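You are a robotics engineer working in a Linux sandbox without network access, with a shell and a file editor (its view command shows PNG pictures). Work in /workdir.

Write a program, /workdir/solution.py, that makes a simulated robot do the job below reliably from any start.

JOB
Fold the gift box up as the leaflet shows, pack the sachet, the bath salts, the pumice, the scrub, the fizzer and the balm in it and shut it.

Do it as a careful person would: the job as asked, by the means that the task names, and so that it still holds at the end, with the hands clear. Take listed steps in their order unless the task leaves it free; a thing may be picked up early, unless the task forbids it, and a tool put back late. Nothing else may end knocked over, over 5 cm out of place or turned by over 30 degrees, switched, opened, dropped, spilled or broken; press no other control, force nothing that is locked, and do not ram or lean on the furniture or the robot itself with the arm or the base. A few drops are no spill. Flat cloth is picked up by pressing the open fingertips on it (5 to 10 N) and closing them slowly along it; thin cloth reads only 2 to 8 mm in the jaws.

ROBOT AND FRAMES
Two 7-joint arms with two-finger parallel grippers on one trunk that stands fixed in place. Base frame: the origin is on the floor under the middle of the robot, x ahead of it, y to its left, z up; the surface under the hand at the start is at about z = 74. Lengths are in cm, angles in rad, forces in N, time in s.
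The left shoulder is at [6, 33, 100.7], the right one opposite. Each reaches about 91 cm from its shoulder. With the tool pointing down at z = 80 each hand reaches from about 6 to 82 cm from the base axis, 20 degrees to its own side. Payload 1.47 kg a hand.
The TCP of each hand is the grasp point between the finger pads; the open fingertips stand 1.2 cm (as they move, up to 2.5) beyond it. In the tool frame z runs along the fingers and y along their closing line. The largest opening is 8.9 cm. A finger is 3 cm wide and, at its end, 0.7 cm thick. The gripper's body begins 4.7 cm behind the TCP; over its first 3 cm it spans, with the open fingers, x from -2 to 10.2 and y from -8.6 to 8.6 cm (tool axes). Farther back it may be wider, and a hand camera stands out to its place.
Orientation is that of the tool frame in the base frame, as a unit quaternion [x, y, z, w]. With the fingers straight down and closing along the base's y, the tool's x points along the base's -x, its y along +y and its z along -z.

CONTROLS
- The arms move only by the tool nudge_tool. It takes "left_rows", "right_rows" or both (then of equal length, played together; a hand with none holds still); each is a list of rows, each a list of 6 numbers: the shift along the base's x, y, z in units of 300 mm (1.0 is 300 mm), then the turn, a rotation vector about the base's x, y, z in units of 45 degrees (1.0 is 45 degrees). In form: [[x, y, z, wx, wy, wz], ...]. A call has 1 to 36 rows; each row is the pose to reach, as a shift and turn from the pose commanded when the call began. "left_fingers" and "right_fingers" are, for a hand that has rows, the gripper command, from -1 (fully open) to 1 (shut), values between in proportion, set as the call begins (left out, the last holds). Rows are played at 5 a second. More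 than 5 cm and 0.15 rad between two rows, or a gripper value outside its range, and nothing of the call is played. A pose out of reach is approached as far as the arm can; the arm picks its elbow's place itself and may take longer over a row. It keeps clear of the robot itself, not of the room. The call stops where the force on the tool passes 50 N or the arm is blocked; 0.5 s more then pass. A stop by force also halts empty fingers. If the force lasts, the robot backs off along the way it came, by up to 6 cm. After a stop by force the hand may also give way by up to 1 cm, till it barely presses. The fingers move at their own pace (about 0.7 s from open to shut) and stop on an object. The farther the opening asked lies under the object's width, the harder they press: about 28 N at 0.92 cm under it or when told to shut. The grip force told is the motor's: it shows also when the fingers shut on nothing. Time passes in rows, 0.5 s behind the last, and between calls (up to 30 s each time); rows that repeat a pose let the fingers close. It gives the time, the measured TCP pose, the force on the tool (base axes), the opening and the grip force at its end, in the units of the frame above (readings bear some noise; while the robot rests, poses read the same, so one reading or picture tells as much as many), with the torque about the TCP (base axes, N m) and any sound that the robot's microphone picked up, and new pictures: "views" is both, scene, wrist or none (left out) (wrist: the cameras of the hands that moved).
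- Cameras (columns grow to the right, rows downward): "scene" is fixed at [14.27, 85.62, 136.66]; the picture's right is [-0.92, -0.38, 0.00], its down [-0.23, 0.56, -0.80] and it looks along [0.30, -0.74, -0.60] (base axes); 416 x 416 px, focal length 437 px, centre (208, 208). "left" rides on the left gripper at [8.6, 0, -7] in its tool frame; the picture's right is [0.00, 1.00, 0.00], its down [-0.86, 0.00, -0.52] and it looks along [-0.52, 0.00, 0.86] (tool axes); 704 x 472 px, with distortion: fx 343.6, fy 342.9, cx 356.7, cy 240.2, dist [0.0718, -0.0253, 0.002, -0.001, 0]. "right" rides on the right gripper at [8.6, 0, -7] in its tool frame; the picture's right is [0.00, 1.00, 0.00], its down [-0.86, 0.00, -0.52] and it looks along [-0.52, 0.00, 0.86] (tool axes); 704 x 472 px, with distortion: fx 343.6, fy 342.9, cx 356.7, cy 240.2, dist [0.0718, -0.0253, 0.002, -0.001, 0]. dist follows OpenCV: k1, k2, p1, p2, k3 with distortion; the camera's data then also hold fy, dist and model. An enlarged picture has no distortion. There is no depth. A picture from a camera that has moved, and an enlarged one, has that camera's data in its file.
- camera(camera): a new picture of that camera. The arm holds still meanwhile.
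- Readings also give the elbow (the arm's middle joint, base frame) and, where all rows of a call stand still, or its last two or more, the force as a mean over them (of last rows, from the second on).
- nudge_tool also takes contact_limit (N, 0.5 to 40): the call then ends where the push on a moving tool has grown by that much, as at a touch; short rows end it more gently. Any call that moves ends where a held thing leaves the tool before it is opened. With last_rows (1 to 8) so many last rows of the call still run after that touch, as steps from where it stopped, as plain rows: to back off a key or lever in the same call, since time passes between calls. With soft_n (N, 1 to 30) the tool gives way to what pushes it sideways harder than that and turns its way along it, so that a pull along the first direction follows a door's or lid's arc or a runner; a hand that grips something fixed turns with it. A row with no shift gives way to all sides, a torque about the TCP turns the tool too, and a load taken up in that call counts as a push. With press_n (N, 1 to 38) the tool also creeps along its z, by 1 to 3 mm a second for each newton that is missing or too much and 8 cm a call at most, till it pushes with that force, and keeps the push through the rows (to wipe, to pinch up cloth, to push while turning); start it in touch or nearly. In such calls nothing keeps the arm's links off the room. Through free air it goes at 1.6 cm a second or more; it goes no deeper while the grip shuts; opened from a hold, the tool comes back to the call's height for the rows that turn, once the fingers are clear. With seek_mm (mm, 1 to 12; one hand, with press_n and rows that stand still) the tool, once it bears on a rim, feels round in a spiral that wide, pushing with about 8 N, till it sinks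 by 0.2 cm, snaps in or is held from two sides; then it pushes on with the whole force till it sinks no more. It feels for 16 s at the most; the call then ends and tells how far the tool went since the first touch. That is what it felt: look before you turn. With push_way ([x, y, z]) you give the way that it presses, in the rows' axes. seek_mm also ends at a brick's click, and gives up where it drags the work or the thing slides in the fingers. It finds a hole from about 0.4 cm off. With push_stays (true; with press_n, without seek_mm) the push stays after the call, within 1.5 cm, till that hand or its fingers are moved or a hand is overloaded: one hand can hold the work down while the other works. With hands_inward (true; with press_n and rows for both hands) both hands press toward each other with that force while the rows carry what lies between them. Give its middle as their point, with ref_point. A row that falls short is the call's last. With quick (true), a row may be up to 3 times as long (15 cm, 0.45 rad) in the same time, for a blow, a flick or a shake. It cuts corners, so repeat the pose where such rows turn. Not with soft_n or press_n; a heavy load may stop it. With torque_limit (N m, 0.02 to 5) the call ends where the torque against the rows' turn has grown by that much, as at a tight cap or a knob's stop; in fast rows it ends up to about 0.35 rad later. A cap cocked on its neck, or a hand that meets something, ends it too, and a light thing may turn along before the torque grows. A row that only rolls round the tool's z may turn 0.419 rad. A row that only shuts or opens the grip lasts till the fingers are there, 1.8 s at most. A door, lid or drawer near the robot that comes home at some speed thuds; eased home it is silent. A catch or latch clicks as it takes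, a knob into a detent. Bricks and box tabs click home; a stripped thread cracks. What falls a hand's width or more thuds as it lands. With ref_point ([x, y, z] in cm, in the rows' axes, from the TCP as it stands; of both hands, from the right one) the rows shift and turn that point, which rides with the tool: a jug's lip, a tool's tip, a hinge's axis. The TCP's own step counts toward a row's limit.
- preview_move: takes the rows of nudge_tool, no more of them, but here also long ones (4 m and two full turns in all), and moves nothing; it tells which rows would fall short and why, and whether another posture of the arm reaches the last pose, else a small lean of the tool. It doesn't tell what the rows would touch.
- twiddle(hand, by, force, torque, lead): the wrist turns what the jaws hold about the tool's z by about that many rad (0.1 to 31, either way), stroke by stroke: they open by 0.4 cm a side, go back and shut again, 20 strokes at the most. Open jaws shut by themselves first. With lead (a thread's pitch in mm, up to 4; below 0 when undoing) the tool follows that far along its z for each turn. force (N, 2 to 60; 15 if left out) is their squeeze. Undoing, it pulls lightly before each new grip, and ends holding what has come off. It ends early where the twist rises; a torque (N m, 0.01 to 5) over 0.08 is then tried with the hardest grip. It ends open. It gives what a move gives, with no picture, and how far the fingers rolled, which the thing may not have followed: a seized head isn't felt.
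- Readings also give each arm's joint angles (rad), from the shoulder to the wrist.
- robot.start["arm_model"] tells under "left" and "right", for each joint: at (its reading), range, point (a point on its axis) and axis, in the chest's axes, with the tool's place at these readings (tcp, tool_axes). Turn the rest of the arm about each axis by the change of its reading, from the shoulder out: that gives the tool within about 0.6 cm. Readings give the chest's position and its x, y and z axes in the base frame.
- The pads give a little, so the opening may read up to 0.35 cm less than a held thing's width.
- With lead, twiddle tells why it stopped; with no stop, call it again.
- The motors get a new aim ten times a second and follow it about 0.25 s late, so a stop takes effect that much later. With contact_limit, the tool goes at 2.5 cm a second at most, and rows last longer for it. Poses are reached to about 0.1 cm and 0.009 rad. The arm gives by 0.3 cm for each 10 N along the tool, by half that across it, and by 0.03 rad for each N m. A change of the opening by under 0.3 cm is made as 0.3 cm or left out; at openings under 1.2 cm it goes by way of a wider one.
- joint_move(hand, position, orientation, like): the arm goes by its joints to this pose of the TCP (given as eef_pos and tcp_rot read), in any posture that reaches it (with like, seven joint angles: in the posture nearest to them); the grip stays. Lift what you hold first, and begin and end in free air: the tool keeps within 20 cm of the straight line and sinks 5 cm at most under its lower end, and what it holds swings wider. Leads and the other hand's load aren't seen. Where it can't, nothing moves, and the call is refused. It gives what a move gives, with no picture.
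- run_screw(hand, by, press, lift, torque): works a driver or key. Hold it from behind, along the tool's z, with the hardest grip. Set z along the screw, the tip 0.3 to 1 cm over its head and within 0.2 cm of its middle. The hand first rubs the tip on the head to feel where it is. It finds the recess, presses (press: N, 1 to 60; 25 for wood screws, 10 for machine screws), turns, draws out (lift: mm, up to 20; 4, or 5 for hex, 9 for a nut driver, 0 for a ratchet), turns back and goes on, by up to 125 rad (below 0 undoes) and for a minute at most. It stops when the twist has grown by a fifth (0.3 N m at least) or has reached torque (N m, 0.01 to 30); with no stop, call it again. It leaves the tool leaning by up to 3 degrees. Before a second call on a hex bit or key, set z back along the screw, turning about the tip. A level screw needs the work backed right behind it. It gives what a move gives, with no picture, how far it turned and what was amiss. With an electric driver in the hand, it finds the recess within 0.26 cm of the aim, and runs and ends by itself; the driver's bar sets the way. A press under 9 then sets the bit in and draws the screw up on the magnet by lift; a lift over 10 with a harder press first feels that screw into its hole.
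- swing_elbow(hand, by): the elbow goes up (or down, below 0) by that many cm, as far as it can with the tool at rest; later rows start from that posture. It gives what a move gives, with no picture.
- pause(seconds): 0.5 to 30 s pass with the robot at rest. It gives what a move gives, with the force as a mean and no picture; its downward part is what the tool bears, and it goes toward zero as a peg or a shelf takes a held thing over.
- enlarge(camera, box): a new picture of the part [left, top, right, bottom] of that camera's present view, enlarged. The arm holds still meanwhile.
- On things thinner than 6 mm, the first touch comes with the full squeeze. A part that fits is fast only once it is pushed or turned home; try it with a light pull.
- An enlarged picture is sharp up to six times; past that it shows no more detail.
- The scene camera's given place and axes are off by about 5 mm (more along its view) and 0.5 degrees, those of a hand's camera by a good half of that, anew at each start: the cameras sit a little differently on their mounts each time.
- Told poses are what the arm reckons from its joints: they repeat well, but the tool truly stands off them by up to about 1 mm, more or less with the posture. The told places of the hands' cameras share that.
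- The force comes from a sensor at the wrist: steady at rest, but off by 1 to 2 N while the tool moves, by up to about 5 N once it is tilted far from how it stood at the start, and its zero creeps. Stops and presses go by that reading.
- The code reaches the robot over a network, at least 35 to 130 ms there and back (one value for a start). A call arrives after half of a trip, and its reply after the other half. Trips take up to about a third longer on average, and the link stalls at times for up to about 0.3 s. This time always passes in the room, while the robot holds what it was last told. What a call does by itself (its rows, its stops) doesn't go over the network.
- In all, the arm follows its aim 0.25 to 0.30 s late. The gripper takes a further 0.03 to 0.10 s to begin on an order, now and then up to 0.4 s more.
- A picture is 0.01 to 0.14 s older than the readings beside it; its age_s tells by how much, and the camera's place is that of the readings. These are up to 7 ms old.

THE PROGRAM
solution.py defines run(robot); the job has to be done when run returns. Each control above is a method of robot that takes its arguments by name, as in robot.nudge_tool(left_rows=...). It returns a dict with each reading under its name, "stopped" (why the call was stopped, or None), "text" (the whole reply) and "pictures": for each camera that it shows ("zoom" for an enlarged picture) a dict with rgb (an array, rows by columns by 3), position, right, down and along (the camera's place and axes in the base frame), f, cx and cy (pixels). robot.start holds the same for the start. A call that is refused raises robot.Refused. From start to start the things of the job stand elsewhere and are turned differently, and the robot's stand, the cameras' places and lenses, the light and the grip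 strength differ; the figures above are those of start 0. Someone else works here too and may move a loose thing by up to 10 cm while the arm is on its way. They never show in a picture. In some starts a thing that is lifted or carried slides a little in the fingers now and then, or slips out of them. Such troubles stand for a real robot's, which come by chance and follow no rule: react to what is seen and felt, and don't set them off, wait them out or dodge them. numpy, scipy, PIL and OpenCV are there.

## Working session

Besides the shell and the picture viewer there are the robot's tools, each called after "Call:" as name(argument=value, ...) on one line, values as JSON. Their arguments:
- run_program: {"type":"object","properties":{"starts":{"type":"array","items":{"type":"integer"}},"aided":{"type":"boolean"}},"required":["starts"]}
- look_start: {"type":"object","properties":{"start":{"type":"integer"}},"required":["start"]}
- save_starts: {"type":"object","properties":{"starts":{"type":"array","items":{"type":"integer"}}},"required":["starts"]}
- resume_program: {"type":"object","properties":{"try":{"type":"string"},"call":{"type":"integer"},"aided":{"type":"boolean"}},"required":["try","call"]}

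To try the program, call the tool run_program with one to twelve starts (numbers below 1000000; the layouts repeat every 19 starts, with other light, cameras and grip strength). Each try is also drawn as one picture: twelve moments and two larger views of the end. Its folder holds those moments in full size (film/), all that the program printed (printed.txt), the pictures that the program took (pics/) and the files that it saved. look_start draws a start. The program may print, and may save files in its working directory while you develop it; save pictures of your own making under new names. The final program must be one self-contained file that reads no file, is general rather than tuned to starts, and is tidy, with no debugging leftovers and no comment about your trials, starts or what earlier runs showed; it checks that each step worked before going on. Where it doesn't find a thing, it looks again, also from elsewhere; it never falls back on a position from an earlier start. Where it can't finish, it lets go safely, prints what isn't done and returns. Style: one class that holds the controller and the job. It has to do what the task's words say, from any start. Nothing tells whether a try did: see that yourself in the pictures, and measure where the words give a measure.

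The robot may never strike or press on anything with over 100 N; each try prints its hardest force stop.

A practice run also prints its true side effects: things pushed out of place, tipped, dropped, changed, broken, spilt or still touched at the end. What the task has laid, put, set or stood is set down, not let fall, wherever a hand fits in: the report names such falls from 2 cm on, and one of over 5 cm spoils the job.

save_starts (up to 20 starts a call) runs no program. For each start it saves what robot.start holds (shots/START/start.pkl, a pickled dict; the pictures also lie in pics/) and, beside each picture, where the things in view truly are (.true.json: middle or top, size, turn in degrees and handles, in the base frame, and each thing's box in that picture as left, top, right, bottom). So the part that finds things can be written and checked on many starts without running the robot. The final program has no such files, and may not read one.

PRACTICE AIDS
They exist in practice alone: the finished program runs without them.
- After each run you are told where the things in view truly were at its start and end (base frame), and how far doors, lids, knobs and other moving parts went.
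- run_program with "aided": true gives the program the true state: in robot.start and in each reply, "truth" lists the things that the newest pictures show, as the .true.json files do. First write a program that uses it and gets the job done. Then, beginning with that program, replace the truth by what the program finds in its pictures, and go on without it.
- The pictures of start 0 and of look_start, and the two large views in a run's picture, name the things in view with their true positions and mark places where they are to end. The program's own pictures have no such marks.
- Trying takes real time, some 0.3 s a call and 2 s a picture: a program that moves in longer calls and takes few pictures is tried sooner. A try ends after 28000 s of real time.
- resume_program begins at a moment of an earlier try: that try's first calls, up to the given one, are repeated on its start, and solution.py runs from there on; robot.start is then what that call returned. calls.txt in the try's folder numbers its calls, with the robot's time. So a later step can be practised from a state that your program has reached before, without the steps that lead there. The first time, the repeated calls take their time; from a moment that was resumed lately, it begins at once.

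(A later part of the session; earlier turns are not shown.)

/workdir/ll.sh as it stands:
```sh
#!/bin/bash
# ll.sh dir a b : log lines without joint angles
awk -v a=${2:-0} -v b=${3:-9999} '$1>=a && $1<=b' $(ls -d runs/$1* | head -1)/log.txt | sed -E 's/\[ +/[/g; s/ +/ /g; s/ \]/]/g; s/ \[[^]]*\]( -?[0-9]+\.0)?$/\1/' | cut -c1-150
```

```bash
cd /workdir && ./ll.sh 079 | sed -E 's/ t[0-9]+ / /' | grep -E "look|==|STOP|SHORT|HEARD|sweep|fold_ear|run >" | cut -c1-150 | head -64
```

```text
152 == the far back ear
159 look0 r 93/97 36.99 20.17 -1.2 e(-0.0 -0.2 -0.2) nw85 nfe-33 nbe-33 fw81 ffe-13 fbe-13
166 look1 l 178/195 36.80 20.25 -1.3 e(-0.2 -0.2 -0.3) nw85 nfe-33 nbe-33 fw79 ffe-13 fbe-13
170 . fold_ear r [0.38 -5.89 1.14] [-4.4 -4.1 21.2] 5.19 g6 -7.0
175 look2 l 190/224 37.02 20.37 -1.2 e(0.0 -0.1 -0.2) nw85 nfe-33 nbe-33 fw80 ffe-13 fbe85
175 == the near back ear
179 look3 l 92/92 37.09 20.43 -1.2 e(0.1 -0.1 -0.2) nw85 nfe-32 nbe-33 fw80 ffe-13 fbe85
183 . fold_ear r [0.14 -6.02 1.15] [-2.9 -3.2 20.8] 5.13 g6 -7.0
188 look4 l 202/236 37.04 20.42 -1.2 e(-0.1 -0.1 -0.2) nw84 nfe-33 nbe86 fw80 ffe-13 fbe85
188 == the near front ear
189 STOP stopped in row 4 (right hand): the held thing left the tool; the commanded pose is now the measured one
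199 look5 l 116/118 37.02 20.43 -1.2 e(0.0 -0.1 -0.2) nw84 nfe-33 nbe86 fw80 ffe-13 fbe84
206 look6 r 75/87 37.09 20.67 -1.2 e(-0.0 0.3 -0.2) nw84 nfe-33 nbe86 fw80 ffe-13 fbe84
210 . fold_ear l [0.05 2.7 0.24] [-4.6 0.2 24.1] 6.24 g8
215 look7 r 135/196 37.07 20.62 -1.3 e(-0.0 0.2 0.7) nw84 nfe88 nbe86 fw81 ffe-13 fbe84
215 == the far front ear
220 look8 r 155/202 37.04 20.34 -1.9 e(-0.2 -0.1 0.1) nw86/84 nfe89 nbe86 fw80 ffe-13 fbe85
224 . fold_ear l [0.15 3.01 0.22] [-4.4 0.6 24.5] 6.27 g9
230 look9 r 143/210 37.12 20.60 -1.4 e(-0.1 0.2 0.6) nw85 nfe88 nbe86 fw81 ffe81/84 fbe85
240 look10 r 197/231 37.17 20.57 -1.6 e(-0.1 0.2 0.4) nw85 nfe88 nbe86 fw87 ffe81 fbe85
250 look11 r 190/231 37.20 20.61 -1.7 e(-0.1 0.2 0.3) nw93 nfe88 nbe86 fw87 ffe81 fbe85
250 == the front wall
254 look12 r 48/64 37.19 20.63 -1.6 e(-0.1 0.2 0.4) nw93 nfe88 nbe86 fw86 ffe82 fbe85
262 look13 r 45/57 37.39 20.80 -1.5 e(-0.0 0.2 0.5) wt11 iw11 nw93 nfe88 nbe86 fw86 ffe82 fbe85
273 STOP stopped in row 3 (right hand): the held thing left the tool; the commanded pose is now the measured one
275 STOP stopped in row 3 (right hand): the held thing left the tool; the commanded pose is now the measured one
290 HEARD click, click
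295 STOP stopped in row 4 (left hand): the held thing left the tool; the commanded pose is now the measured one
304 look14 lr 352/391 37.29 20.46 -2.0 e(-0.1 -0.0 0.0) fwr90 wt85/80 iw95/99 nw93 nfe88 nbe86 fw88 ffe82/90 fbe85
```

```bash
cd /workdir && ls -d runs/* | tail -3 && grep -n "def girth" -A3 src/a_head.py && grep -n "def survey" -A16 src/d_fold.py && grep -n "def glide" -A22 src/b_move.py
```

```text
runs/077_start190
runs/078_start190
runs/079_start190
88:def girth(rot, way, opening=0.0):
89-    """How far the fingertips' corners stand out along a direction from the point between them."""
90-    return 1.6 * abs(rot[:, 0] @ way) + (PAD + opening / 2) * abs(rot[:, 1] @ way)
91-
80:    def survey(self):
81-        """Find the blank and the bare table round it; where it doesn't show, look from other places."""
82-        pictures = [self.prepared(picture, camera) for camera, picture in self.robot.start['pictures'].items()]
83-        self.locate_blank(pictures)
84-        self.unwind('left', self.viewing(2, 16, 50, downward(0)))
85-        self.swing_in_right()
86-        for _ in range(3):
87-            before, pictures = (self.box['x'], self.box['y']), [self.shoot('right')]
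88-            for view in ((2, 16, 50, downward(0)), (6, 0, 50, downward(-20)), (6, 12, 50, tool(30, 25, 210))):
89-                self.move('left', [self.viewing(*view)], OPEN)
90-                pictures.append(self.shoot('left'))
91-            if self.locate_blank(pictures) and math.dist(before, (self.box['x'], self.box['y'])) < 5:
92-                return self.map_table(pictures)
93-        raise RuntimeError('the blank is not in sight')
94-
95-    def misplaced(self, goal, yaw=0.0):
96-        return math.dist(goal, (self.box['x'], self.box['y'])) > 2.5 or abs(self.box['yaw'] - yaw) > 6
116:    def glide(self, hand, pose, opening=None, step=4):
117-        """Move through free air; turns of the tool swing the elbow too, so the right one is put back on the way."""
118-        count = math.ceil(np.linalg.norm(spin_between(self.aim[hand], pose)) / 40) if hand == 'right' else 1
119-        for stage in between(self.aim[hand], pose, max(count, 1)):
120-            self.move(hand, [stage], opening, step=step, hold=0)
121-            if hand == 'right':
122-                self.tuck_elbow()
123-
124-    def tuck_elbow(self):
125-        """Keep the right elbow swung inward, away from the wall at that end of the table."""
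126-        (place, rot), shoulder = self.pose_of('right'), vec(*SHOULDER['right'], 100.7)
127-        axis = pointing(place - 24 * rot[:, 2] - shoulder, (0, 0, 1))
128-        up, outward, _ = (self.reading['right_elbow'] - shoulder) @ axis
129-        swivel = math.degrees(math.atan2(-outward, up))
130-        self.swivel = swivel
131-        if not 40 < swivel < 75:
132-            self.call('swing_elbow', hand='right', by=(math.hypot(up, outward) * cos(58) - up) * axis[2, 0])
133-
134-    def unwind(self, hand, pose):
135-        """Go to a pose high over the table with the wrist untwisted.
136-
137-        The left elbow is kept up; the right one is kept inward, away from the wall at that end of the table.
138-        """
```

```bash
cd /workdir && wc -l src/*.py && cat src/a_head.py src/b_move.py
```

```text
  129 src/a_head.py
  216 src/b_move.py
  182 src/c_see.py
  469 src/d_fold.py
  123 src/dev.py
  229 src/e_pack.py
  106 src/f_job.py
 1454 total
"""Fold the gift box, pack the six toiletries into it and shut it.

Lengths are in cm and angles in degrees. The box frame has its origin on the table under the middle of the
base panel, x pointing away from the robot and y toward the lid. Every crease is folded past its final
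angle and held, since card springs back, and every step is checked by fitting a model of the card to the
hand cameras' pictures.
"""
import contextlib
import math
from collections import namedtuple

import cv2
import numpy as np
from scipy.spatial.transform import Rotation

TABLE = 74.0
CARD = 0.3
SHOULDER = {'left': np.array([6.0, 33.0]), 'right': np.array([6.0, -33.0])}
OPEN = 8.89
PAD = 0.6
LENS = (8.6, 0, -7)
NEAR, FAR = -1, 1
SIDE = {NEAR: 'near', FAR: 'far'}


def vec(*values):
    return np.array(values, float)


def sin(angle):
    return math.sin(math.radians(angle))


def cos(angle):
    return math.cos(math.radians(angle))


def wrap(angle, period=360):
    return (angle + period / 2) % period - period / 2


def turn(axis, angle):
    return cv2.Rodrigues(vec(*axis) * math.radians(angle))[0]


def yawed(angle):
    return turn((0, 0, 1), angle)


def spin_between(first, last):
    return Rotation.from_matrix(last[1] @ first[1].T).as_rotvec(degrees=True)


def between(first, last, count):
    """Evenly spaced poses (place, orientation) from one pose on to another."""
    return [(first[0] + (last[0] - first[0]) * t, turn(spin_between(first, last), t) @ first[1])
            for t in np.arange(1, count + 1) / count]


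def tool(camera, lean=0, toward=0):
    """Fingers down with the hand camera at the azimuth `camera`, then the wrist leant `toward` an azimuth."""
    return turn((-sin(toward), cos(toward), 0), lean) @ yawed(camera) @ np.diag([1.0, -1, -1])


def downward(camera):
    """The orientation in which the hand camera, at this azimuth, looks straight down."""
    return tool(camera, 31, camera + 180)


def pointing(way, camera):
    """Fingers along `way`, with the hand camera as nearly toward `camera` as it can be."""
    z = vec(*way) / np.linalg.norm(way)
    y = np.cross(z, camera)
    y /= np.linalg.norm(y)
    return np.column_stack([np.cross(y, z), y, z])


def tips(opening=0.0):
    """The point between the fingertips, in the tool frame; they swing on arcs as the jaws close."""
    return vec(0, 0, math.sqrt(5.5 ** 2 - (opening / 2 - 0.9) ** 2) - 3.0)


def fingertip(rot, side, opening=0.0, back=False):
    """The end of the pad, or of the back, of the finger that lies toward `side`."""
    return tips(opening) + (0, np.sign(rot[:, 1] @ side) * (opening / 2 + PAD * back), 0)


def girth(rot, way, opening=0.0):
    """How far the fingertips' corners stand out along a direction from the point between them."""
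    return 1.6 * abs(rot[:, 0] @ way) + (PAD + opening / 2) * abs(rot[:, 1] @ way)


def blank_panels():
    """The flat blank: name -> (parent, point on the crease, direction away from it, convex outline)."""
    def band(y0, y1, half0, half1):
        return [(-half0, y0), (half0, y0), (half1, y1), (-half1, y1)]

    panels = {'base': (None, (0, 0), (0, 1), band(-8.15, 8.15, 9.65, 9.65)),
              'front wall': ('base', (0, -8.15), (0, -1), band(-8.15, -12.95, 9.85, 9.85)),
              'wall top': ('front wall', (0, -12.95), (0, -1), band(-12.95, -13.65, 9.6, 9.6)),
              'inner wall': ('wall top', (0, -13.65), (0, -1), band(-13.65, -18.35, 9.4, 9.1)),
              'back wall': ('base', (0, 8.15), (0, 1), band(8.15, 12.95, 9.7, 9.7)),
              'lid': ('back wall', (0, 12.95), (0, 1), band(12.95, 28.3, 9.2, 9.2)),
              'flap': ('lid', (0, 28.3), (0, 1), band(28.3, 32.3, 8.6, 7.5))}
    for k, side in SIDE.items():
        wall = side + ' wall'
        panels[wall] = ('base', (9.65 * k, 0), (k, 0),
                        [(9.65 * k, -7.85), (14.47 * k, -7.85), (14.47 * k, 7.85), (9.65 * k, 7.85)])
        for end, e, tip in (('front', -1, 13.9), ('back', 1, 13.4)):
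            ear = [(10, 7.85), (14.3, 7.85), (14.3, tip - 2), (13.3, tip), (10, tip)]
            panels[f'{side} {end} ear'] = (wall, (0, 7.8 * e), (0, e), [(x * k, y * e) for x, y in ear])
        wing = [(9.18 + d, 13.6 + 0.27 * d * d) for d in range(5)] + [(13.2, 26.2), (9.18, 27.7)]
        panels[side + ' wing'] = ('lid', (9.18 * k, 0), (k, 0), [(x * k, y) for x, y in wing])
    return panels


PANELS = blank_panels()
FOOTPRINT = (9, 16, 14, 20)
FRONT = ('front wall', 'wall top', 'inner wall')
Item = namedtuple('Item', 'length width tint slot')
Blob = namedtuple('Blob', 'place heading brightness')
# The tint is (log red / green, log blue / green); the slot is the item's place in the box frame.
ITEMS = {'sachet': Item(5.6, 3.8, (0.18, 0.4), (0.2, -2.5)),
         'bath salts': Item(5.8, 3.0, (-0.36, 0.2), (-0.3, 3.4)),
         'pumice': Item(4.2, 4.2, (-0.08, -0.03), (5.2, 3.1)),
         'scrub': Item(4.2, 4.2, (-0.08, -0.03), (-5.2, -2.4)),
         'fizzer': Item(3.8, 3.8, (0.48, 0.22), (5.4, -2.8)),
         'balm': Item(3.6, 3.6, (0.06, -0.85), (-5.5, 3.4))}
GRID = np.dstack([*np.mgrid[0:110, -60:90], np.full((110, 150), TABLE)])


class GiftPacker:
    def __init__(self, robot):
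        self.robot = robot
        self.reading = robot.start
        self.aim = {hand: self.pose_of(hand) for hand in SHOULDER}
        self.box = {**dict.fromkeys(PANELS, 0.0), 'x': 0.0, 'y': 0.0, 'yaw': 0.0}
        self.busy = set()
        self.clicks = 0
        self.outcomes = []
        self.items = {}
        self.load = None
        self.build_model()

    # Moving the hands

    def call(self, control, **arguments):
        reply = getattr(self.robot, control)(**arguments)
        if 'left_eef_pos' in reply:
            self.reading = reply
        self.clicks += str(reply.get('heard')).count('click')
        return reply

    def pose_of(self, hand):
        return vec(*self.reading[hand + '_eef_pos']), Rotation.from_quat(self.reading[hand + '_tcp_rot']).as_matrix()

    def sync(self, hand):
        self.aim[hand] = self.pose_of(hand)

    def at(self, point, rot, offset=tips()):
        """The pose that puts `offset` of the tool on a point of the box frame, with `rot` in the box frame."""
        axes = yawed(self.box['yaw'])
        return vec(self.box['x'], self.box['y'], TABLE) + axes @ (vec(*point) - rot @ offset), axes @ rot

    def local(self, point):
        return yawed(-self.box['yaw']) @ (point - vec(self.box['x'], self.box['y'], TABLE))

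    def viewing(self, x, y, height, rot):
        """The pose that puts the hand camera at this offset from the box, along the robot's own axes."""
        return vec(self.box['x'] + x, self.box['y'] + y, TABLE + height) - rot @ LENS, rot

    def where(self, hand, offset=tips()):
        place, rot = self.pose_of(hand)
        return self.local(place + rot @ offset)

    def force(self, hand):
        """The force on the tool in the box frame."""
        force = self.reading.get(hand + '_mean force', self.reading[hand + '_contact_force'])
        return yawed(-self.box['yaw']) @ force

    def eased(self, hand, point, rot):
        """The orientation, leant toward or away from the shoulder as far as the arm's reach asks for."""
        x, y, _ = self.local(vec(*SHOULDER[hand], TABLE)) - vec(*point) + 27 * rot[:, 2]
        distance = math.hypot(x, y)
        excess = np.clip(distance - np.clip(distance, 26, 68), -9, 13)
        return turn((-y / distance, x / distance, 0), math.degrees(math.asin(excess / 27))) @ rot

    def move(self, hand, poses, opening=None, step=3.0, hold=1, **options):
        """Go through the poses in straight lines and rest for `hold` rows; tells if a touch ended the move."""
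        path = [self.aim[hand]]
        for pose in poses:
            count = max(np.linalg.norm(pose[0] - path[-1][0]) / step, np.linalg.norm(spin_between(path[-1], pose)) / 8)
            path += between(path[-1], pose, max(1, math.ceil(count)))
        path = path[1:] + path[-1:] * hold
        if opening is not None:
            options[hand + '_fingers'] = 1 - 2 * opening / OPEN
        while path:
            rows = []
            for pose in path[:36]:
                spin = spin_between(self.aim[hand], pose)
                if np.linalg.norm(spin) > 165:
                    break
                rows.append([*((pose[0] - self.aim[hand][0]) / 30).tolist(), *(spin / 45).tolist()])
            stopped = self.call('nudge_tool', **{hand + '_rows': rows}, **options)['stopped']
            if stopped:
                self.sync(hand)
                if 'changed by' in stopped:
                    return True
                if self.load or 'held thing' not in stopped:
                    raise RuntimeError(stopped)
                gaps = [self.gap(hand, pose) for pose in path[:len(rows)]]
                return self.move(hand, path[int(np.argmin(gaps)):], step=step, hold=0, **options)
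            self.aim[hand], path = path[len(rows) - 1], path[len(rows):]
            if 'press_n' not in options and self.gap(hand) > 0.5 + 0.1 * np.linalg.norm(self.force(hand)):
                self.fell_short(hand)
        return False

    def fell_short(self, hand):
        self.sync(hand)

    def gap(self, hand, pose=None):
        """How far the tool is from a pose, or from its aim, with the turn counted over a finger's length."""
        (place, rot), (goal, goal_rot) = self.pose_of(hand), pose or self.aim[hand]
        return np.linalg.norm(place - goal) + 5 * Rotation.from_matrix(rot @ goal_rot.T).magnitude()

    def shift(self, hand, way, **options):
        place, rot = self.aim[hand]
        return self.move(hand, [(place + way, rot)], **options)

    def jaws(self, hand, opening):
        self.move(hand, [], opening, hold=4)
        return self.reading[hand + '_opening']

    def travel(self, hand, pose, height, opening=None):
        """Go to a pose by way of the given height of the TCP over the table."""
        (start, first), (end, rot) = self.aim[hand], pose
        if self.gap(hand, pose) > 2:
            up, over = (vec(*place[:2], max(place[2], TABLE + height)) for place in (start, end))
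            self.move(hand, [(up, first)], step=4, hold=0)
            self.glide(hand, (over, rot), opening)
        self.move(hand, [pose], opening)
        if self.gap(hand, pose) > 1.5:
            raise RuntimeError(f'the {hand} hand does not get to its place')

    def glide(self, hand, pose, opening=None, step=4):
        """Move through free air; turns of the tool swing the elbow too, so the right one is put back on the way."""
        count = math.ceil(np.linalg.norm(spin_between(self.aim[hand], pose)) / 40) if hand == 'right' else 1
        for stage in between(self.aim[hand], pose, max(count, 1)):
            self.move(hand, [stage], opening, step=step, hold=0)
            if hand == 'right':
                self.tuck_elbow()

    def tuck_elbow(self):
        """Keep the right elbow swung inward, away from the wall at that end of the table."""
        (place, rot), shoulder = self.pose_of('right'), vec(*SHOULDER['right'], 100.7)
        axis = pointing(place - 24 * rot[:, 2] - shoulder, (0, 0, 1))
        up, outward, _ = (self.reading['right_elbow'] - shoulder) @ axis
        swivel = math.degrees(math.atan2(-outward, up))
        self.swivel = swivel
        if not 40 < swivel < 75:
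            self.call('swing_elbow', hand='right', by=(math.hypot(up, outward) * cos(58) - up) * axis[2, 0])

    def unwind(self, hand, pose):
        """Go to a pose high over the table with the wrist untwisted.

        The left elbow is kept up; the right one is kept inward, away from the wall at that end of the table.
        """
        place, rot = pose
        x, y = place[:2] - SHOULDER[hand]
        heading = math.atan2(y, x)
        roll = wrap(math.atan2(rot[1, 0], rot[0, 0]) - heading, 2 * math.pi)
        like = {'left': [-heading, 0.0, 0.0, 1.7, 0.0, 1.3, roll],
                'right': [heading - 2.0, -0.7, 1.7, 1.9, 0.7, 1.3, -roll - 0.6]}[hand]
        for _ in range(3):
            stopped = self.call('joint_move', hand=hand, position=place.tolist(),
                                orientation=Rotation.from_matrix(rot).as_quat().tolist(), like=like)['stopped']
            self.sync(hand)
            if not stopped:
                return
            self.shift(hand, vec(-5, 4, 2))
        raise RuntimeError(stopped)

    def swing_in_right(self):
        """Bring the right hand to the table; from out beside the robot it comes in over its shoulder."""
        (place, rot), axis = self.aim['right'], vec(*SHOULDER['right'], 0)
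        x, y, z = place - axis
        if y < -0.6 * abs(x):
            self.move('right', [(axis + (-2, 0.9 * y, z + 6), rot)], 0)
            self.move('right', [(axis + (-2, -12, 127), rot), (axis + (-4, 9, 127), rot)])
            self.unwind('right', (axis + (-4, 12, 127), tool(0)))
        self.unwind('right', (vec(40, -6, TABLE + 30), tool(0)))

    def press(self, hand, force, poses=(), hold=5, **options):
        self.move(hand, poses, hold=hold, press_n=force, push_way=[0, 0, -1], **options)

    def lift_off(self, hand, height=8):
        """Rise from a press, during which the aim has crept by an unknown amount."""
        top = self.pose_of(hand)[0][2] + height
        self.call('nudge_tool', **{hand + '_rows': [[0, 0, z / 30, 0, 0, 0] for z in (1, 2.5, 4, 4, 4)]})
        self.sync(hand)
        self.shift(hand, vec(0, 0, top - self.aim[hand][0][2]))
        self.busy.discard(hand)

    def lid_is_up(self):
        return self.box['back wall'] + self.box['lid'] > 15

    def clearance(self, hand):
        """The height at which a hand may cross the box; the right one never comes near the raised lid."""
        top = self.rims(self.frames(self.box))[:, 2].max() - TABLE
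        return max(14, top + 5) if hand == 'left' else 14

    def park(self, hand):
        self.travel(hand, self.parking(hand), self.clearance(hand))

    def parking(self, hand):
        """Where a hand is out of the other's way and its camera sees the box."""
        if hand == 'right':
            return self.viewing(min(15, 72 - self.box['x']), -20, 28, tool(0, 8 + max(self.box['x'] - 50, 0), -90))
        return self.viewing(*((7, 22, 42) if self.lid_is_up() else (5, 11, 32)), tool(0, 15, 180))

    def approach(self, hand, point, rot, offset, opening):
        """Hover at a point of the box frame, and follow the box if it is seen to have moved."""
        for last in (False, False, True):
            self.travel(hand, self.at(point, rot, offset), self.clearance(hand), opening)
            if not self.look(hand) and not last:
                before = self.at(point, rot, offset)
                self.inspect()
                if np.linalg.norm(before[0] - self.at(point, rot, offset)[0]) < 1:
                    return self.travel(hand, self.at(point, rot, offset), self.clearance(hand))
            elif self.gap(hand, self.at(point, rot, offset)) < 1.2:
                return
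        raise RuntimeError('the box does not keep its place')

    def hold(self, hand, x, y, rot, opening, force):
        """Pin the card to the table with the fingertips."""
        low = CARD + girth(rot, (0, 0, 1), opening)
        self.approach(hand, (x, y, 10), rot, tips(opening), opening)
        self.move(hand, [self.at((x, y, low + 0.3), rot, tips(opening))], step=2)
        self.busy.add(hand)
        self.press(hand, 9, hold=4)
        self.press(hand, force, hold=6, push_stays=True)

    def wait(self, seconds):
        self.call('pause', seconds=seconds)
```

```bash
cd /workdir && cat src/d_fold.py
```

```text
    # Finding the box and room for it

    def shoot(self, camera):
        return self.prepared(self.call('camera', camera=camera)['pictures'][camera], camera)

    def best_fit(self, pictures, starts, guesses):
        """The fit that the pictures bear out best, and the share of its borders that they show."""
        fits = []
        for start in starts:
            for guess in guesses:
                state = {**start, **guess}
                spreads = {name: 2.5 for name in PANELS if abs(state[name]) > 4}
                spreads.update(dict.fromkeys(guess, 15), x=1.0, y=1.0, yaw=3.0)
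                state = self.fit(pictures, state, spreads, (16, 12, 8, 5, 3, 3))
                fits.append((state, *self.support(pictures, state)))
        state, found, shown = max(fits, key=lambda fit: 3 * fit[1] - fit[2])
        self.seen = found, shown, pictures, fits
        return state, found / max(shown, 20)

    def look(self, hand, guesses=({},)):
        """Update the box from a picture of one hand; tells whether it shows the box about where it was."""
        state, share = self.best_fit([self.shoot(hand)], [self.box], guesses)
        if share > 0.6:
            self.box = state
        return share > 0.6

    def inspect(self, guesses=({},)):
        """Look at the box with each hand that is free, and search round about if it isn't where it was."""
        hands = [hand for hand in SHOULDER if hand not in self.busy]
        self.box.update(guesses[0])
        for _ in range(3):
            for hand in hands:
                self.park(hand)
            pictures = [self.shoot(hand) for hand in hands]
            state, share = self.best_fit(pictures, [self.box], guesses)
            if share < 0.65:
                found = self.find(pictures + [self.shoot('scene')], self.box, 15, self.box['yaw'])
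                state, share = self.best_fit(pictures, [self.box, found], guesses)
            moved = self.misplaced((state['x'], state['y']), state['yaw'])
            self.box = state
            if share > 0.45 and not moved:
                return

    def find(self, pictures, state, span, heading):
        state = self.search(pictures, state, span, 2.5, heading + np.arange(-45, 46, 9.0))
        return self.search(pictures, state, 3, 1, state['yaw'] + np.arange(-9, 10, 3.0))

    def locate_blank(self, pictures):
        """Search the whole table for the flat blank, any way round."""
        starts = [self.find(pictures, {**self.box, 'x': 50, 'y': 10}, 35, heading) for heading in (-90, 0, 90, 180)]
        self.box, share = self.best_fit(pictures, starts, [{}])
        if share <= 0.45:
            self.box.update(x=np.clip(self.box['x'], 35, 65), y=np.clip(self.box['y'], 0, 30))
        return share > 0.45

    def map_table(self, pictures):
        """Mark the bare table on a 1 cm grid: what some picture shows as the blank or as the wood round it."""
        self.free = np.zeros(GRID.shape[:2], bool)
        for picture in pictures:
            rays = self.project(picture, self.box, GRID)
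            red, green, blue = np.moveaxis(self.sample(picture, picture['rgb'], rays), -1, 0)
            depth, _ = self.first_hit(picture, self.box, self.frames(self.box), rays.reshape(-1, 2))
            outside = cv2.distanceTransform(np.uint8(np.isinf(depth).reshape(red.shape)), cv2.DIST_L2, 3)
            warmth = (green - blue) / (red + green + blue + 30)
            beside = warmth[(outside > 1) & (outside < 4) & (red > 70)]
            if len(beside) > 40:
                self.free |= (outside <= 1) | (warmth > 0.6 * np.percentile(beside, 60)) & (red > green - 3)
        self.free = cv2.medianBlur(np.uint8(self.free), 3)

    def spot(self, near, far, front, back):
        """Where the box, with this much room on each side, lies on bare table and both arms work best."""
        taken = cv2.boxFilter(np.float32(1 - self.free), -1, (front + back + 1, near + far + 1),
                              anchor=(front, near), normalize=False)
        places = GRID[..., :2]
        stretch = np.linalg.norm(places - SHOULDER['right'], axis=2) - 64
        cost = taken + 0.5 * np.linalg.norm(places - (43, 20), axis=2) + stretch.clip(0)
        return places.reshape(-1, 2)[cost.argmin()]

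    def survey(self):
        """Find the blank and the bare table round it; where it doesn't show, look from other places."""
        pictures = [self.prepared(picture, camera) for camera, picture in self.robot.start['pictures'].items()]
        self.locate_blank(pictures)
        self.unwind('left', self.viewing(2, 16, 50, downward(0)))
        self.swing_in_right()
        for _ in range(3):
            before, pictures = (self.box['x'], self.box['y']), [self.shoot('right')]
            for view in ((2, 16, 50, downward(0)), (6, 0, 50, downward(-20)), (6, 12, 50, tool(30, 25, 210))):
                self.move('left', [self.viewing(*view)], OPEN)
                pictures.append(self.shoot('left'))
            if self.locate_blank(pictures) and math.dist(before, (self.box['x'], self.box['y'])) < 5:
                return self.map_table(pictures)
        raise RuntimeError('the blank is not in sight')

    def misplaced(self, goal, yaw=0.0):
        return math.dist(goal, (self.box['x'], self.box['y'])) > 2.5 or abs(self.box['yaw'] - yaw) > 6

    def carried(self, point, goal, yaw, count):
        """The places and turns through which a point of the box passes as the box slides to the goal."""
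        start = vec(self.box['x'], self.box['y'], 0)
        spins = ((t, yawed((yaw - self.box['yaw']) * t)) for t in np.arange(1, count + 1) / count)
        return [(start + t * (vec(*goal, 0) - start) + spin @ (point - start), spin) for t, spin in spins]

    def lay_blank(self, goal):
        """Slide the blank square under the fingertips of both hands, which aim beyond since the card lags."""
        self.steady_with_right(0, -10.5, 0, 12)
        self.hold('left', 0, 18, tool(0), 0, 12)
        rows, beyond = {}, goal + 0.1 * (goal - vec(self.box['x'], self.box['y']))
        for hand in SHOULDER:
            place, rot = self.pose_of(hand)
            start = place + rot @ tips()
            path = self.carried(start, beyond, -0.3 * self.box['yaw'], 32)
            rows[hand + '_rows'] = [[*((point - start) / 30).tolist(), 0, 0, 0] for point, _ in path + path[-1:] * 2]
        self.call('nudge_tool', **rows, press_n=12, push_way=[0, 0, -1])
        self.box.update(x=goal[0], y=goal[1], yaw=0.0)
        for hand in SHOULDER:
            self.lift_off(hand)
        self.inspect()

    def calibrate(self):
        """Find how the hand cameras sit on their mounts, from views of the flat blank."""
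        pictures = []
        self.travel('left', self.viewing(2, 24, 40, downward(0)), 14)
        for hand, views in (('right', [(1, -9, 30, downward(40)), (-2, -6, 24, downward(85))]),
                            ('left', [(2, 10, 34, downward(0)), (0, 16, 24, tool(90))])):
            for view in views:
                self.travel(hand, self.viewing(*view), 14, OPEN)
                pictures.append(self.shoot(hand))
            self.park(hand)
            pictures.append(self.shoot(hand))
        spreads = {(hand, i): 0.3 for hand in SHOULDER for i in range(6)}
        state = self.fit(pictures, self.box, {**spreads, 'x': 1, 'y': 1, 'yaw': 3})
        if any(found < 0.5 * shown for found, shown in (self.support([picture], state) for picture in pictures)):
            raise RuntimeError('the pictures of the blank disagree')
        self.box = state

    # Folding

    def panel(self, name, **angles):
        """A panel's rotation and shift in the box frame, with some creases at other angles than now."""
        angles = {key.replace('_', ' '): angle for key, angle in angles.items()}
        rot, shift = self.frames({**self.box, **angles, 'x': 0, 'y': 0, 'yaw': 0})[name]
        return rot, shift - (0, 0, TABLE)

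    def steady_with_right(self, x, y, opening, force):
        """Hold the card with the right hand leant well out of the left one's way."""
        shoulder = self.local(vec(*SHOULDER['right'], TABLE))
        toward = -90 - self.box['yaw'] - np.clip(2.5 * (math.dist(shoulder[:2], (x, y)) - 72), 0, 25)
        self.hold('right', x, y, tool(toward + 180, 40, toward), opening, force)

    def catch_edge(self, hand, azimuth, crease, width, along, camera, top):
        """Hook a flat panel by its cut edge with one pad, and bend it up enough for a finger to get under it."""
        out, rot = vec(cos(azimuth), sin(azimuth), 0), tool(camera, 3, azimuth)
        pad = fingertip(rot, out, OPEN)

        def pose(distance, z):
            return self.at(out * distance + along + (0, 0, z), rot, pad)

        def arc(z):
            return pose(edge - width + (1 - 0.9 / width) * math.sqrt(width ** 2 - z * z),
                        floor + z * (1 - 0.8 * z / width ** 2))

        self.approach(hand, out * (crease + width + 0.7) + along + (0, 0, 5), rot, pad, OPEN)
        self.move(hand, [pose(crease + width + 0.6, 0.8)], step=1.5, hold=3)
        zero = self.force(hand)
        self.move(hand, [pose(crease + width + 0.6, 0.1)])
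        self.press(hand, 5, hold=4)
        for distance in crease + width - vec(0.8, 1.1, 1.4, 1.7):
            self.press(hand, 5, [pose(distance, 0.1)], step=0.25, hold=2)
            if (self.force(hand) - zero) @ out > 7:
                break
        edge, floor = self.where(hand, pad) @ out, self.where(hand, pad)[2]
        self.aim[hand] = pose(distance, floor - 0.15)
        self.move(hand, [arc(z) for z in (0, 0, 0.1, 0.25, 0.5, 0.8, 1.1, 1.4)], hold=2)
        if (self.force(hand) - zero) @ out > 2:
            angles = np.arange(math.degrees(math.asin(1.4 / width)) + 5, top + 2, 5)
            self.move(hand, [arc(width * sin(angle)) for angle in angles], hold=12)
        z = width * sin(top)
        self.move(hand, [pose(self.where(hand, pad) @ out + 2, z + 0.5), pose(edge + 1, z + 1), pose(edge + 2, z + 3)])
        self.sync(hand)

    def fold_wall(self, k):
        wall, out = SIDE[k] + ' wall', vec(k, 0, 0)
        ears = [f'{SIDE[k]} {end} ear' for end in ('front', 'back')]
        self.outcomes = [{wall: angle, **dict.fromkeys(ears, bent)} for angle, bent in ((85, -20), (60, 0), (30, 0))]
        self.steady_with_right(-4.5 * k, -3, 0, 35)
        if self.box[wall] < 18:
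            self.catch_edge('left', 90 - 90 * k, 9.65, 4.82, vec(0, -3, 0), 90, 65)
            self.look('left', guesses=[{wall: angle} for angle in (30, 15, 0)])
            if self.box[wall] < 18:
                raise RuntimeError(f'the edge of the {wall} slipped off the pad')
        rot = tool(90)
        face = fingertip(rot, -out, back=True)

        def pose(x, z):
            return self.at((k * x, -3, z), rot, face)

        def arc(angle, radius=3.8):
            return pose(9.65 + radius * cos(angle) + 0.15 * sin(angle), 0.15 + radius * sin(angle) - 0.15 * cos(angle))

        self.press('right', 26, push_stays=True)
        self.travel('left', pose(15.4, 6), 10, opening=0)
        rising = [pose(10.4 + 4.82 * cos(a), 4.82 * sin(a) - 2 + a / 100) for a in range(30, 96, 5)]
        over = [arc(a) for a in (*range(100, 131, 5), *range(134, 160, 4), 160)]
        self.move('left', [pose(15.4, 0.6)] + rising + over)
        self.wait(8)
        self.move('left', [arc(a) for a in range(140, 89, -10)] + [pose(12, 4), pose(12, 9)])
        self.lift_off('right')
        self.inspect(self.outcomes)

    def fold_ear(self, k, end):
        """Sweep an ear inward with the shut fingers; the back ears fall to the left hand.

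        They lean so as to push it low down: a higher push would tip its wall in and wedge it on the flat card.
        """
        ear, wall = f'{SIDE[k]} {end} ear', SIDE[k] + ' wall'
        hand, e = ('left', 1) if end == 'back' else ('right', -1)
        self.outcomes = [{ear: angle, wall: self.box[wall]} for angle in (87, 110, 60, 30, 0)]
        if end == 'back' and 'right' not in self.busy:
            self.steady_with_right(0, -6, 5, 22)
        if end == 'front':
            self.steady_with_left()
        rot = self.eased(hand, (11.5 * k, 9 * e, 0), tool(-60 * e * (k == FAR), 45, 90 * e))

        def point(angle, gap=0.0):
            normal = vec(k * cos(angle), e * sin(angle), 0)
            hinge = vec(k * (9.85 + 2 * cos(min(self.box[wall], 90))), 7.8 * e,
                        np.interp(angle, (5, 75), (0.9, 2)) + girth(rot, (0, 0, 1)))
            return hinge + 4.3 * vec(-k * sin(angle), e * cos(angle), 0) + normal * (girth(rot, normal) + 0.15 + gap)

        def sweep(*angles, **options):
            return self.move(hand, [self.at(point(angle), rot) for angle in np.linspace(*angles)], **options)

        first = min(self.box[ear], 5) - 5
        self.approach(hand, point(first, 1.6) + (0, 0, 8), rot, tips(), 0)
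        self.move(hand, [self.at(point(first, 1.6), rot)], hold=2)
        if sweep(first, 75, 12, contact_limit=4):
            raise RuntimeError('it has wedged on the flat card')
        sweep(85, 148, 7)
        self.wait(7)
        sweep(140, 60, 5)
        self.inspect(self.outcomes)

    def steady_with_left(self):
        if 'right' in self.busy:
            self.lift_off('right')
            self.park('right')
        if 'left' not in self.busy:
            self.hold('left', 0, 3, tool(90, 15, 90), 6, 25)

    def seat_ear(self, k):
        """Push a front ear down onto the base, which draws its wall upright."""
        wall = SIDE[k] + ' wall'
        rot = self.eased('right', (6 * k, -7.8, 0), tool(-60))
        self.steady_with_left()
        points = [vec(k * (9.65 + 4.65 * cos(a) - 3.6 * sin(a)), -7.8, 0.15 + 4.65 * sin(a) + 3.6 * cos(a))
                  for a in np.linspace(min(self.box[wall], 86) - 6, 94, 6)]
        self.travel('right', self.at(points[0], rot), 12, opening=0)
        self.move('right', [self.at(point, rot) for point in points], hold=6)
        self.inspect([{wall: 88}])

    def across_front(self, lean=0):
        """Right jaws across the front wall: leant out over it, and toward the robot if the box stands far off."""
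        distance = math.dist(self.local(vec(*SHOULDER['right'], TABLE))[:2], (0, -6))
        return turn((1, 0, 0), lean) @ tool(0, np.clip(2.5 * (distance - 67), 0, 18), 180)

    def outer_pad(self, y, z, lean, opening):
        rot = self.across_front(lean)
        return self.at((0, y, z), rot, fingertip(rot, (0, -1, 0), opening))

    def raise_front(self):
        """Swing the front panels up with the shut fingers, which unlike open ones don't give way."""
        rot = tool(0)
        if self.free_edge()[1] < 1.2:
            self.catch_edge('right', -90, 13.3, 5.05, vec(0, 0, 0), 0, 60)
            self.look('right', guesses=[dict(zip(FRONT, (0, a, a))) for a in (12, 20, 0)])
        reach, height = self.free_edge()
        if height < 1.2:
            raise RuntimeError('the edge of the inner wall slipped off the pad')
        back = fingertip(rot, (0, 1, 0), back=True)
        radius, first = math.hypot(reach, height) - 0.15, math.degrees(math.atan2(height, reach))
        self.travel('right', self.at((0, -19.6, 8), rot, back), 12, 0)
        self.move('right', [self.at(point, rot, back) for point in (
            (0, -19.4, 0.4),
            *((0, -8.45 - radius * cos(a), radius * sin(a) - 1.6) for a in np.linspace(max(first, 12), 80, 14)))])
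        self.move('right', [self.outer_pad(-8.8, 7.8, 25, 0), self.outer_pad(-6.8, 7.5, 45, 0)], step=0.7, hold=10)
        self.move('right', [self.outer_pad(-14.2, 5.8, 45, 0)], step=1.5)

    def roll_front(self):
        """Keep the front wall upright with one pad while the other finger rolls the inner wall over the ears.

        That finger slides up close to the creases before it goes down, so that it bends the narrow wall top too.
        """
        if self.box['front wall'] < 40:
            self.raise_front()
        else:
            self.approach('right', (0, -16, 12), self.across_front(45), tips(), 5)
        self.move('right', [self.outer_pad(-16, 4, 45, 5)], 5, hold=3)
        self.move('right', [self.outer_pad(*pose, 5) for pose in ((-13, 3.4, 50), (-11, 3.8, 60), (-8.7, 4.2, 60))],
                  step=0.7)
        for y, z, lean, opening in ((-8.65, 3.9, 50, 4.4), (-8.6, 3.85, 42, 3.6), (-8.6, 3.95, 32, 2.8),
                                    (-8.5, 3.9, 22, 2.3), (-8.45, 3.6, 18, 2.3), (-8.45, 3.2, 15, 2.3),
                                    (-8.45, 2.4, 8, 2.3), (-8.45, 1.5, 0, 2.3)):
            self.move('right', [self.outer_pad(y, z, lean, opening)], opening, step=0.5)
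            if self.force('right')[2] > 22:
                raise RuntimeError('the inner wall has landed on an ear')

    def lock_front(self):
        """Fold the inner wall down, pinch it home against the front wall and press its tabs into the base.

        Its edge jams on the base short of home; rocking the pinch lifts it free again and again.
        """
        self.outcomes = [dict(zip(FRONT, angles)) for angles in (
            (90, 85, 95), (50, 55, 50), (50, 50, 15), (45, 25, 10), (15, 20, 15))]
        self.steady_with_left()
        self.roll_front()
        self.move('right', [self.outer_pad(-8.4, 1.5, 0, 2)], 0, hold=4)
        force = 15
        for _ in range(9):
            for lean in (8, -1):
                self.move('right', [self.outer_pad(-8.35, 1.5, lean, self.reading['right_opening'])], hold=2)
            if self.clicks < 2 and self.reading['right_opening'] < 1.05:
                self.press('right', force)
                force = min(force + 11, 36)
            if self.clicks >= 2:
                del self.outcomes[1:]
                break
        if force > 15:
            self.press('right', 2, hold=8)
        self.jaws('right', 2.2)
        for hand in ('right', 'left'):
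            self.lift_off(hand)
        self.inspect(self.outcomes)

    def free_edge(self):
        """How far the inner wall's cut edge lies in front of the base, and how high."""
        rot, shift = self.panel('inner wall')
        _, y, z = rot @ (0, -18.35, CARD / 2) + shift
        return -8.15 - y, z - CARD / 2

    def pinch_front(self):
        """Hold the box by its finished front wall."""
        if 'right' not in self.busy:
            self.approach('right', (0, -7.8, 9), self.across_front(), tips(), 3.2)
            self.move('right', [self.at((0, -7.8, 2.4), self.across_front())], step=1.5)
            self.busy.add('right')
            if not 0.6 < self.jaws('right', 0) < 1.3:
                raise RuntimeError('the front wall is not in the jaws')

    def release_front(self):
        if 'right' in self.busy:
            self.jaws('right', 3)
            self.lift_off('right')

    def lift_flap(self):
        self.hold('right', 0, -1, self.eased('right', (0, -1, 0), tool(90, 27, -90)), 6, 30)
        self.catch_edge('left', 90, 28.3, 4.0, vec(0, 0, 0), 0, 55)
        self.look('left', guesses=[{'flap': angle} for angle in (25, 12, 0)])
        self.lift_off('right')

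    def raise_back(self):
        """Scoop the lid up by its flap, then grip the flap and draw the back wall upright."""
        rot, flap = tool(0), self.box['flap']
        pad = fingertip(rot, (0, 1, 0), OPEN)

        def under_edge(lid, depth):
            give = min(0.3 * lid, 11)
            spin, shift = self.panel('flap', back_wall=give, lid=lid, flap=flap + give)
            x, y, z = spin @ (0, 32.3, 0) + shift
            return x, y, max(z - depth, 0.3)

        def over_crease(back, lid):
            spin, shift = self.panel('lid', back_wall=back, lid=lid)
            return self.at(spin @ (0, 28.3, CARD / 2) + shift + (0, 0, 1.3), rot)

        self.outcomes = [{'back wall': back, 'lid': lid, 'flap': 5}
                         for back, lid in ((42, 22), (25, 25), (0, 20), (0, 0))]
        self.pinch_front()
        self.approach('left', (0, 33.5, 6), rot, pad, OPEN)
        points = [(0, 33.5, 0.3)] + [under_edge(lid, 1.8) for lid in range(1, 47, 2)]
        self.move('left', [self.at(point, rot, pad) for point in points])
        self.move('left', [self.at(under_edge(50, 2.0), rot)], 0, step=1, hold=3)
        if self.reading['left_opening'] > 0.15:
            self.move('left', [over_crease(back, 44 - (back - 18) * 0.37) for back in range(18, 89, 5)])
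            self.wait(7)
            self.move('left', [over_crease(back, 22) for back in range(80, 44, -7)])
        self.jaws('left', 4)
        self.inspect(self.outcomes)

    def slide_box(self, goal, yaw):
        self.pinch_front()
        place, rot = self.aim['right']
        self.move('right', [(point, spin @ rot) for point, spin in self.carried(place, goal, yaw, 8)], step=1)
        self.box.update(x=goal[0], y=goal[1], yaw=yaw)
        self.inspect()

    def lid_guesses(self, name, angles):
        return [{name: angle, 'back wall': self.box['back wall'], 'lid': self.box['lid']} for angle in angles]

    def twist_wing(self, k):
        """Grip a wing from above and turn it about its crease."""
        wing = SIDE[k] + ' wing'

        def pose(angle, away=0):
            rot, shift = self.panel(wing, **{wing: angle})
            way = -rot @ (k * sin(20), cos(20), 0)
            return self.at(rot @ (11.9 * k, 24.2, CARD / 2) + shift - way * away, pointing(way, rot[:, 0]))

        self.outcomes = self.lid_guesses(wing, (79, 55, 25, 0))
        self.pinch_front()
        first = self.box[wing]
        self.travel('left', pose(first, 6), self.clearance('left'), 5)
        self.move('left', [pose(first)])
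        if self.jaws('left', 0) > 0.15:
            self.move('left', [pose(angle) for angle in np.linspace(first, 135, 22)])
            self.wait(7)
            self.move('left', [pose(angle) for angle in np.linspace(135, 85, 8)])
            first = 85
        self.jaws('left', 2.5)
        self.move('left', [pose(first, 9)])
        self.inspect(self.outcomes)

    def crease_wing(self, k):
        """Squeeze a half-folded wing flat onto the lid, so that it springs back to a little past square."""
        wing = SIDE[k] + ' wing'
        rot, shift = self.panel('lid')
        out, up, inside = k * rot[:, 0], rot[:, 1], rot[:, 2]

        def pose(roll, opening, away=0, slack=0.0):
            across, side = sin(roll) * out + cos(roll) * inside, cos(roll) * out - sin(roll) * inside
            way, width = -cos(30) * up - sin(30) * side, cos(30) * side - sin(30) * up
            point = rot @ (7 * k, 25.4, 0) + shift + 1.6 * width + across * opening / 2 - way * away
            return self.at(point, pointing(way, k * width), tips(opening + slack))

        self.outcomes = self.lid_guesses(wing, (100, 80))
        self.pinch_front()
        self.travel('left', pose(45, 4.8, 7, 2.5), self.clearance('left'), 7.3)
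        self.move('left', [pose(45, 4.8, 0, 2.5)], step=1.5)
        for roll, opening in ((42, 4.0), (33, 3.2), (22, 2.4), (14, 1.6)):
            self.move('left', [pose(roll, opening)], opening, hold=2)
        self.move('left', [pose(8, 0.6)], 0, hold=2)
        self.wait(5)
        self.move('left', [pose(25, 3.5)], 3.5)
        self.move('left', [pose(45, 4.8, 0, 2.5)], 7.3, hold=2)
        self.move('left', [pose(45, 4.8, 8, 2.5)])
        self.inspect(self.outcomes)

    def twist_flap(self):
        """Grip the flap and turn it about its crease, drawing the lid back to make room for the hand."""
        rest = vec(self.box['back wall'], self.box['lid'], self.box['flap'])
        bent, set_ = vec(22, 10, 105), vec(rest[0] - 6, rest[1], 55)

        def pose(angles, away=0):
            rot, shift = self.panel('flap', **dict(zip(('back wall', 'lid', 'flap'), angles)))
            return self.at(rot @ (0, 30.6 + away, CARD / 2) + shift, pointing(-rot[:, 1], (1, 0, 0)))

        self.outcomes = [{'back wall': back, 'lid': rest[1], 'flap': flap}
                         for back in (set_[0], rest[0] + 3) for flap in (54, 25, 0)]
        self.pinch_front()
        self.travel('left', pose(rest, 5), self.clearance('left'), 5)
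        self.move('left', [pose(rest)])
        if self.jaws('left', 0) > 0.15:
            self.move('left', [pose(angles) for angles in np.linspace(rest, bent, 16)])
            self.wait(6)
            self.move('left', [pose(angles) for angles in np.linspace(bent, set_, 8)])
            rest = set_
        self.jaws('left', 3)
        self.move('left', [pose(rest, 5)])
        self.inspect(self.outcomes)
```

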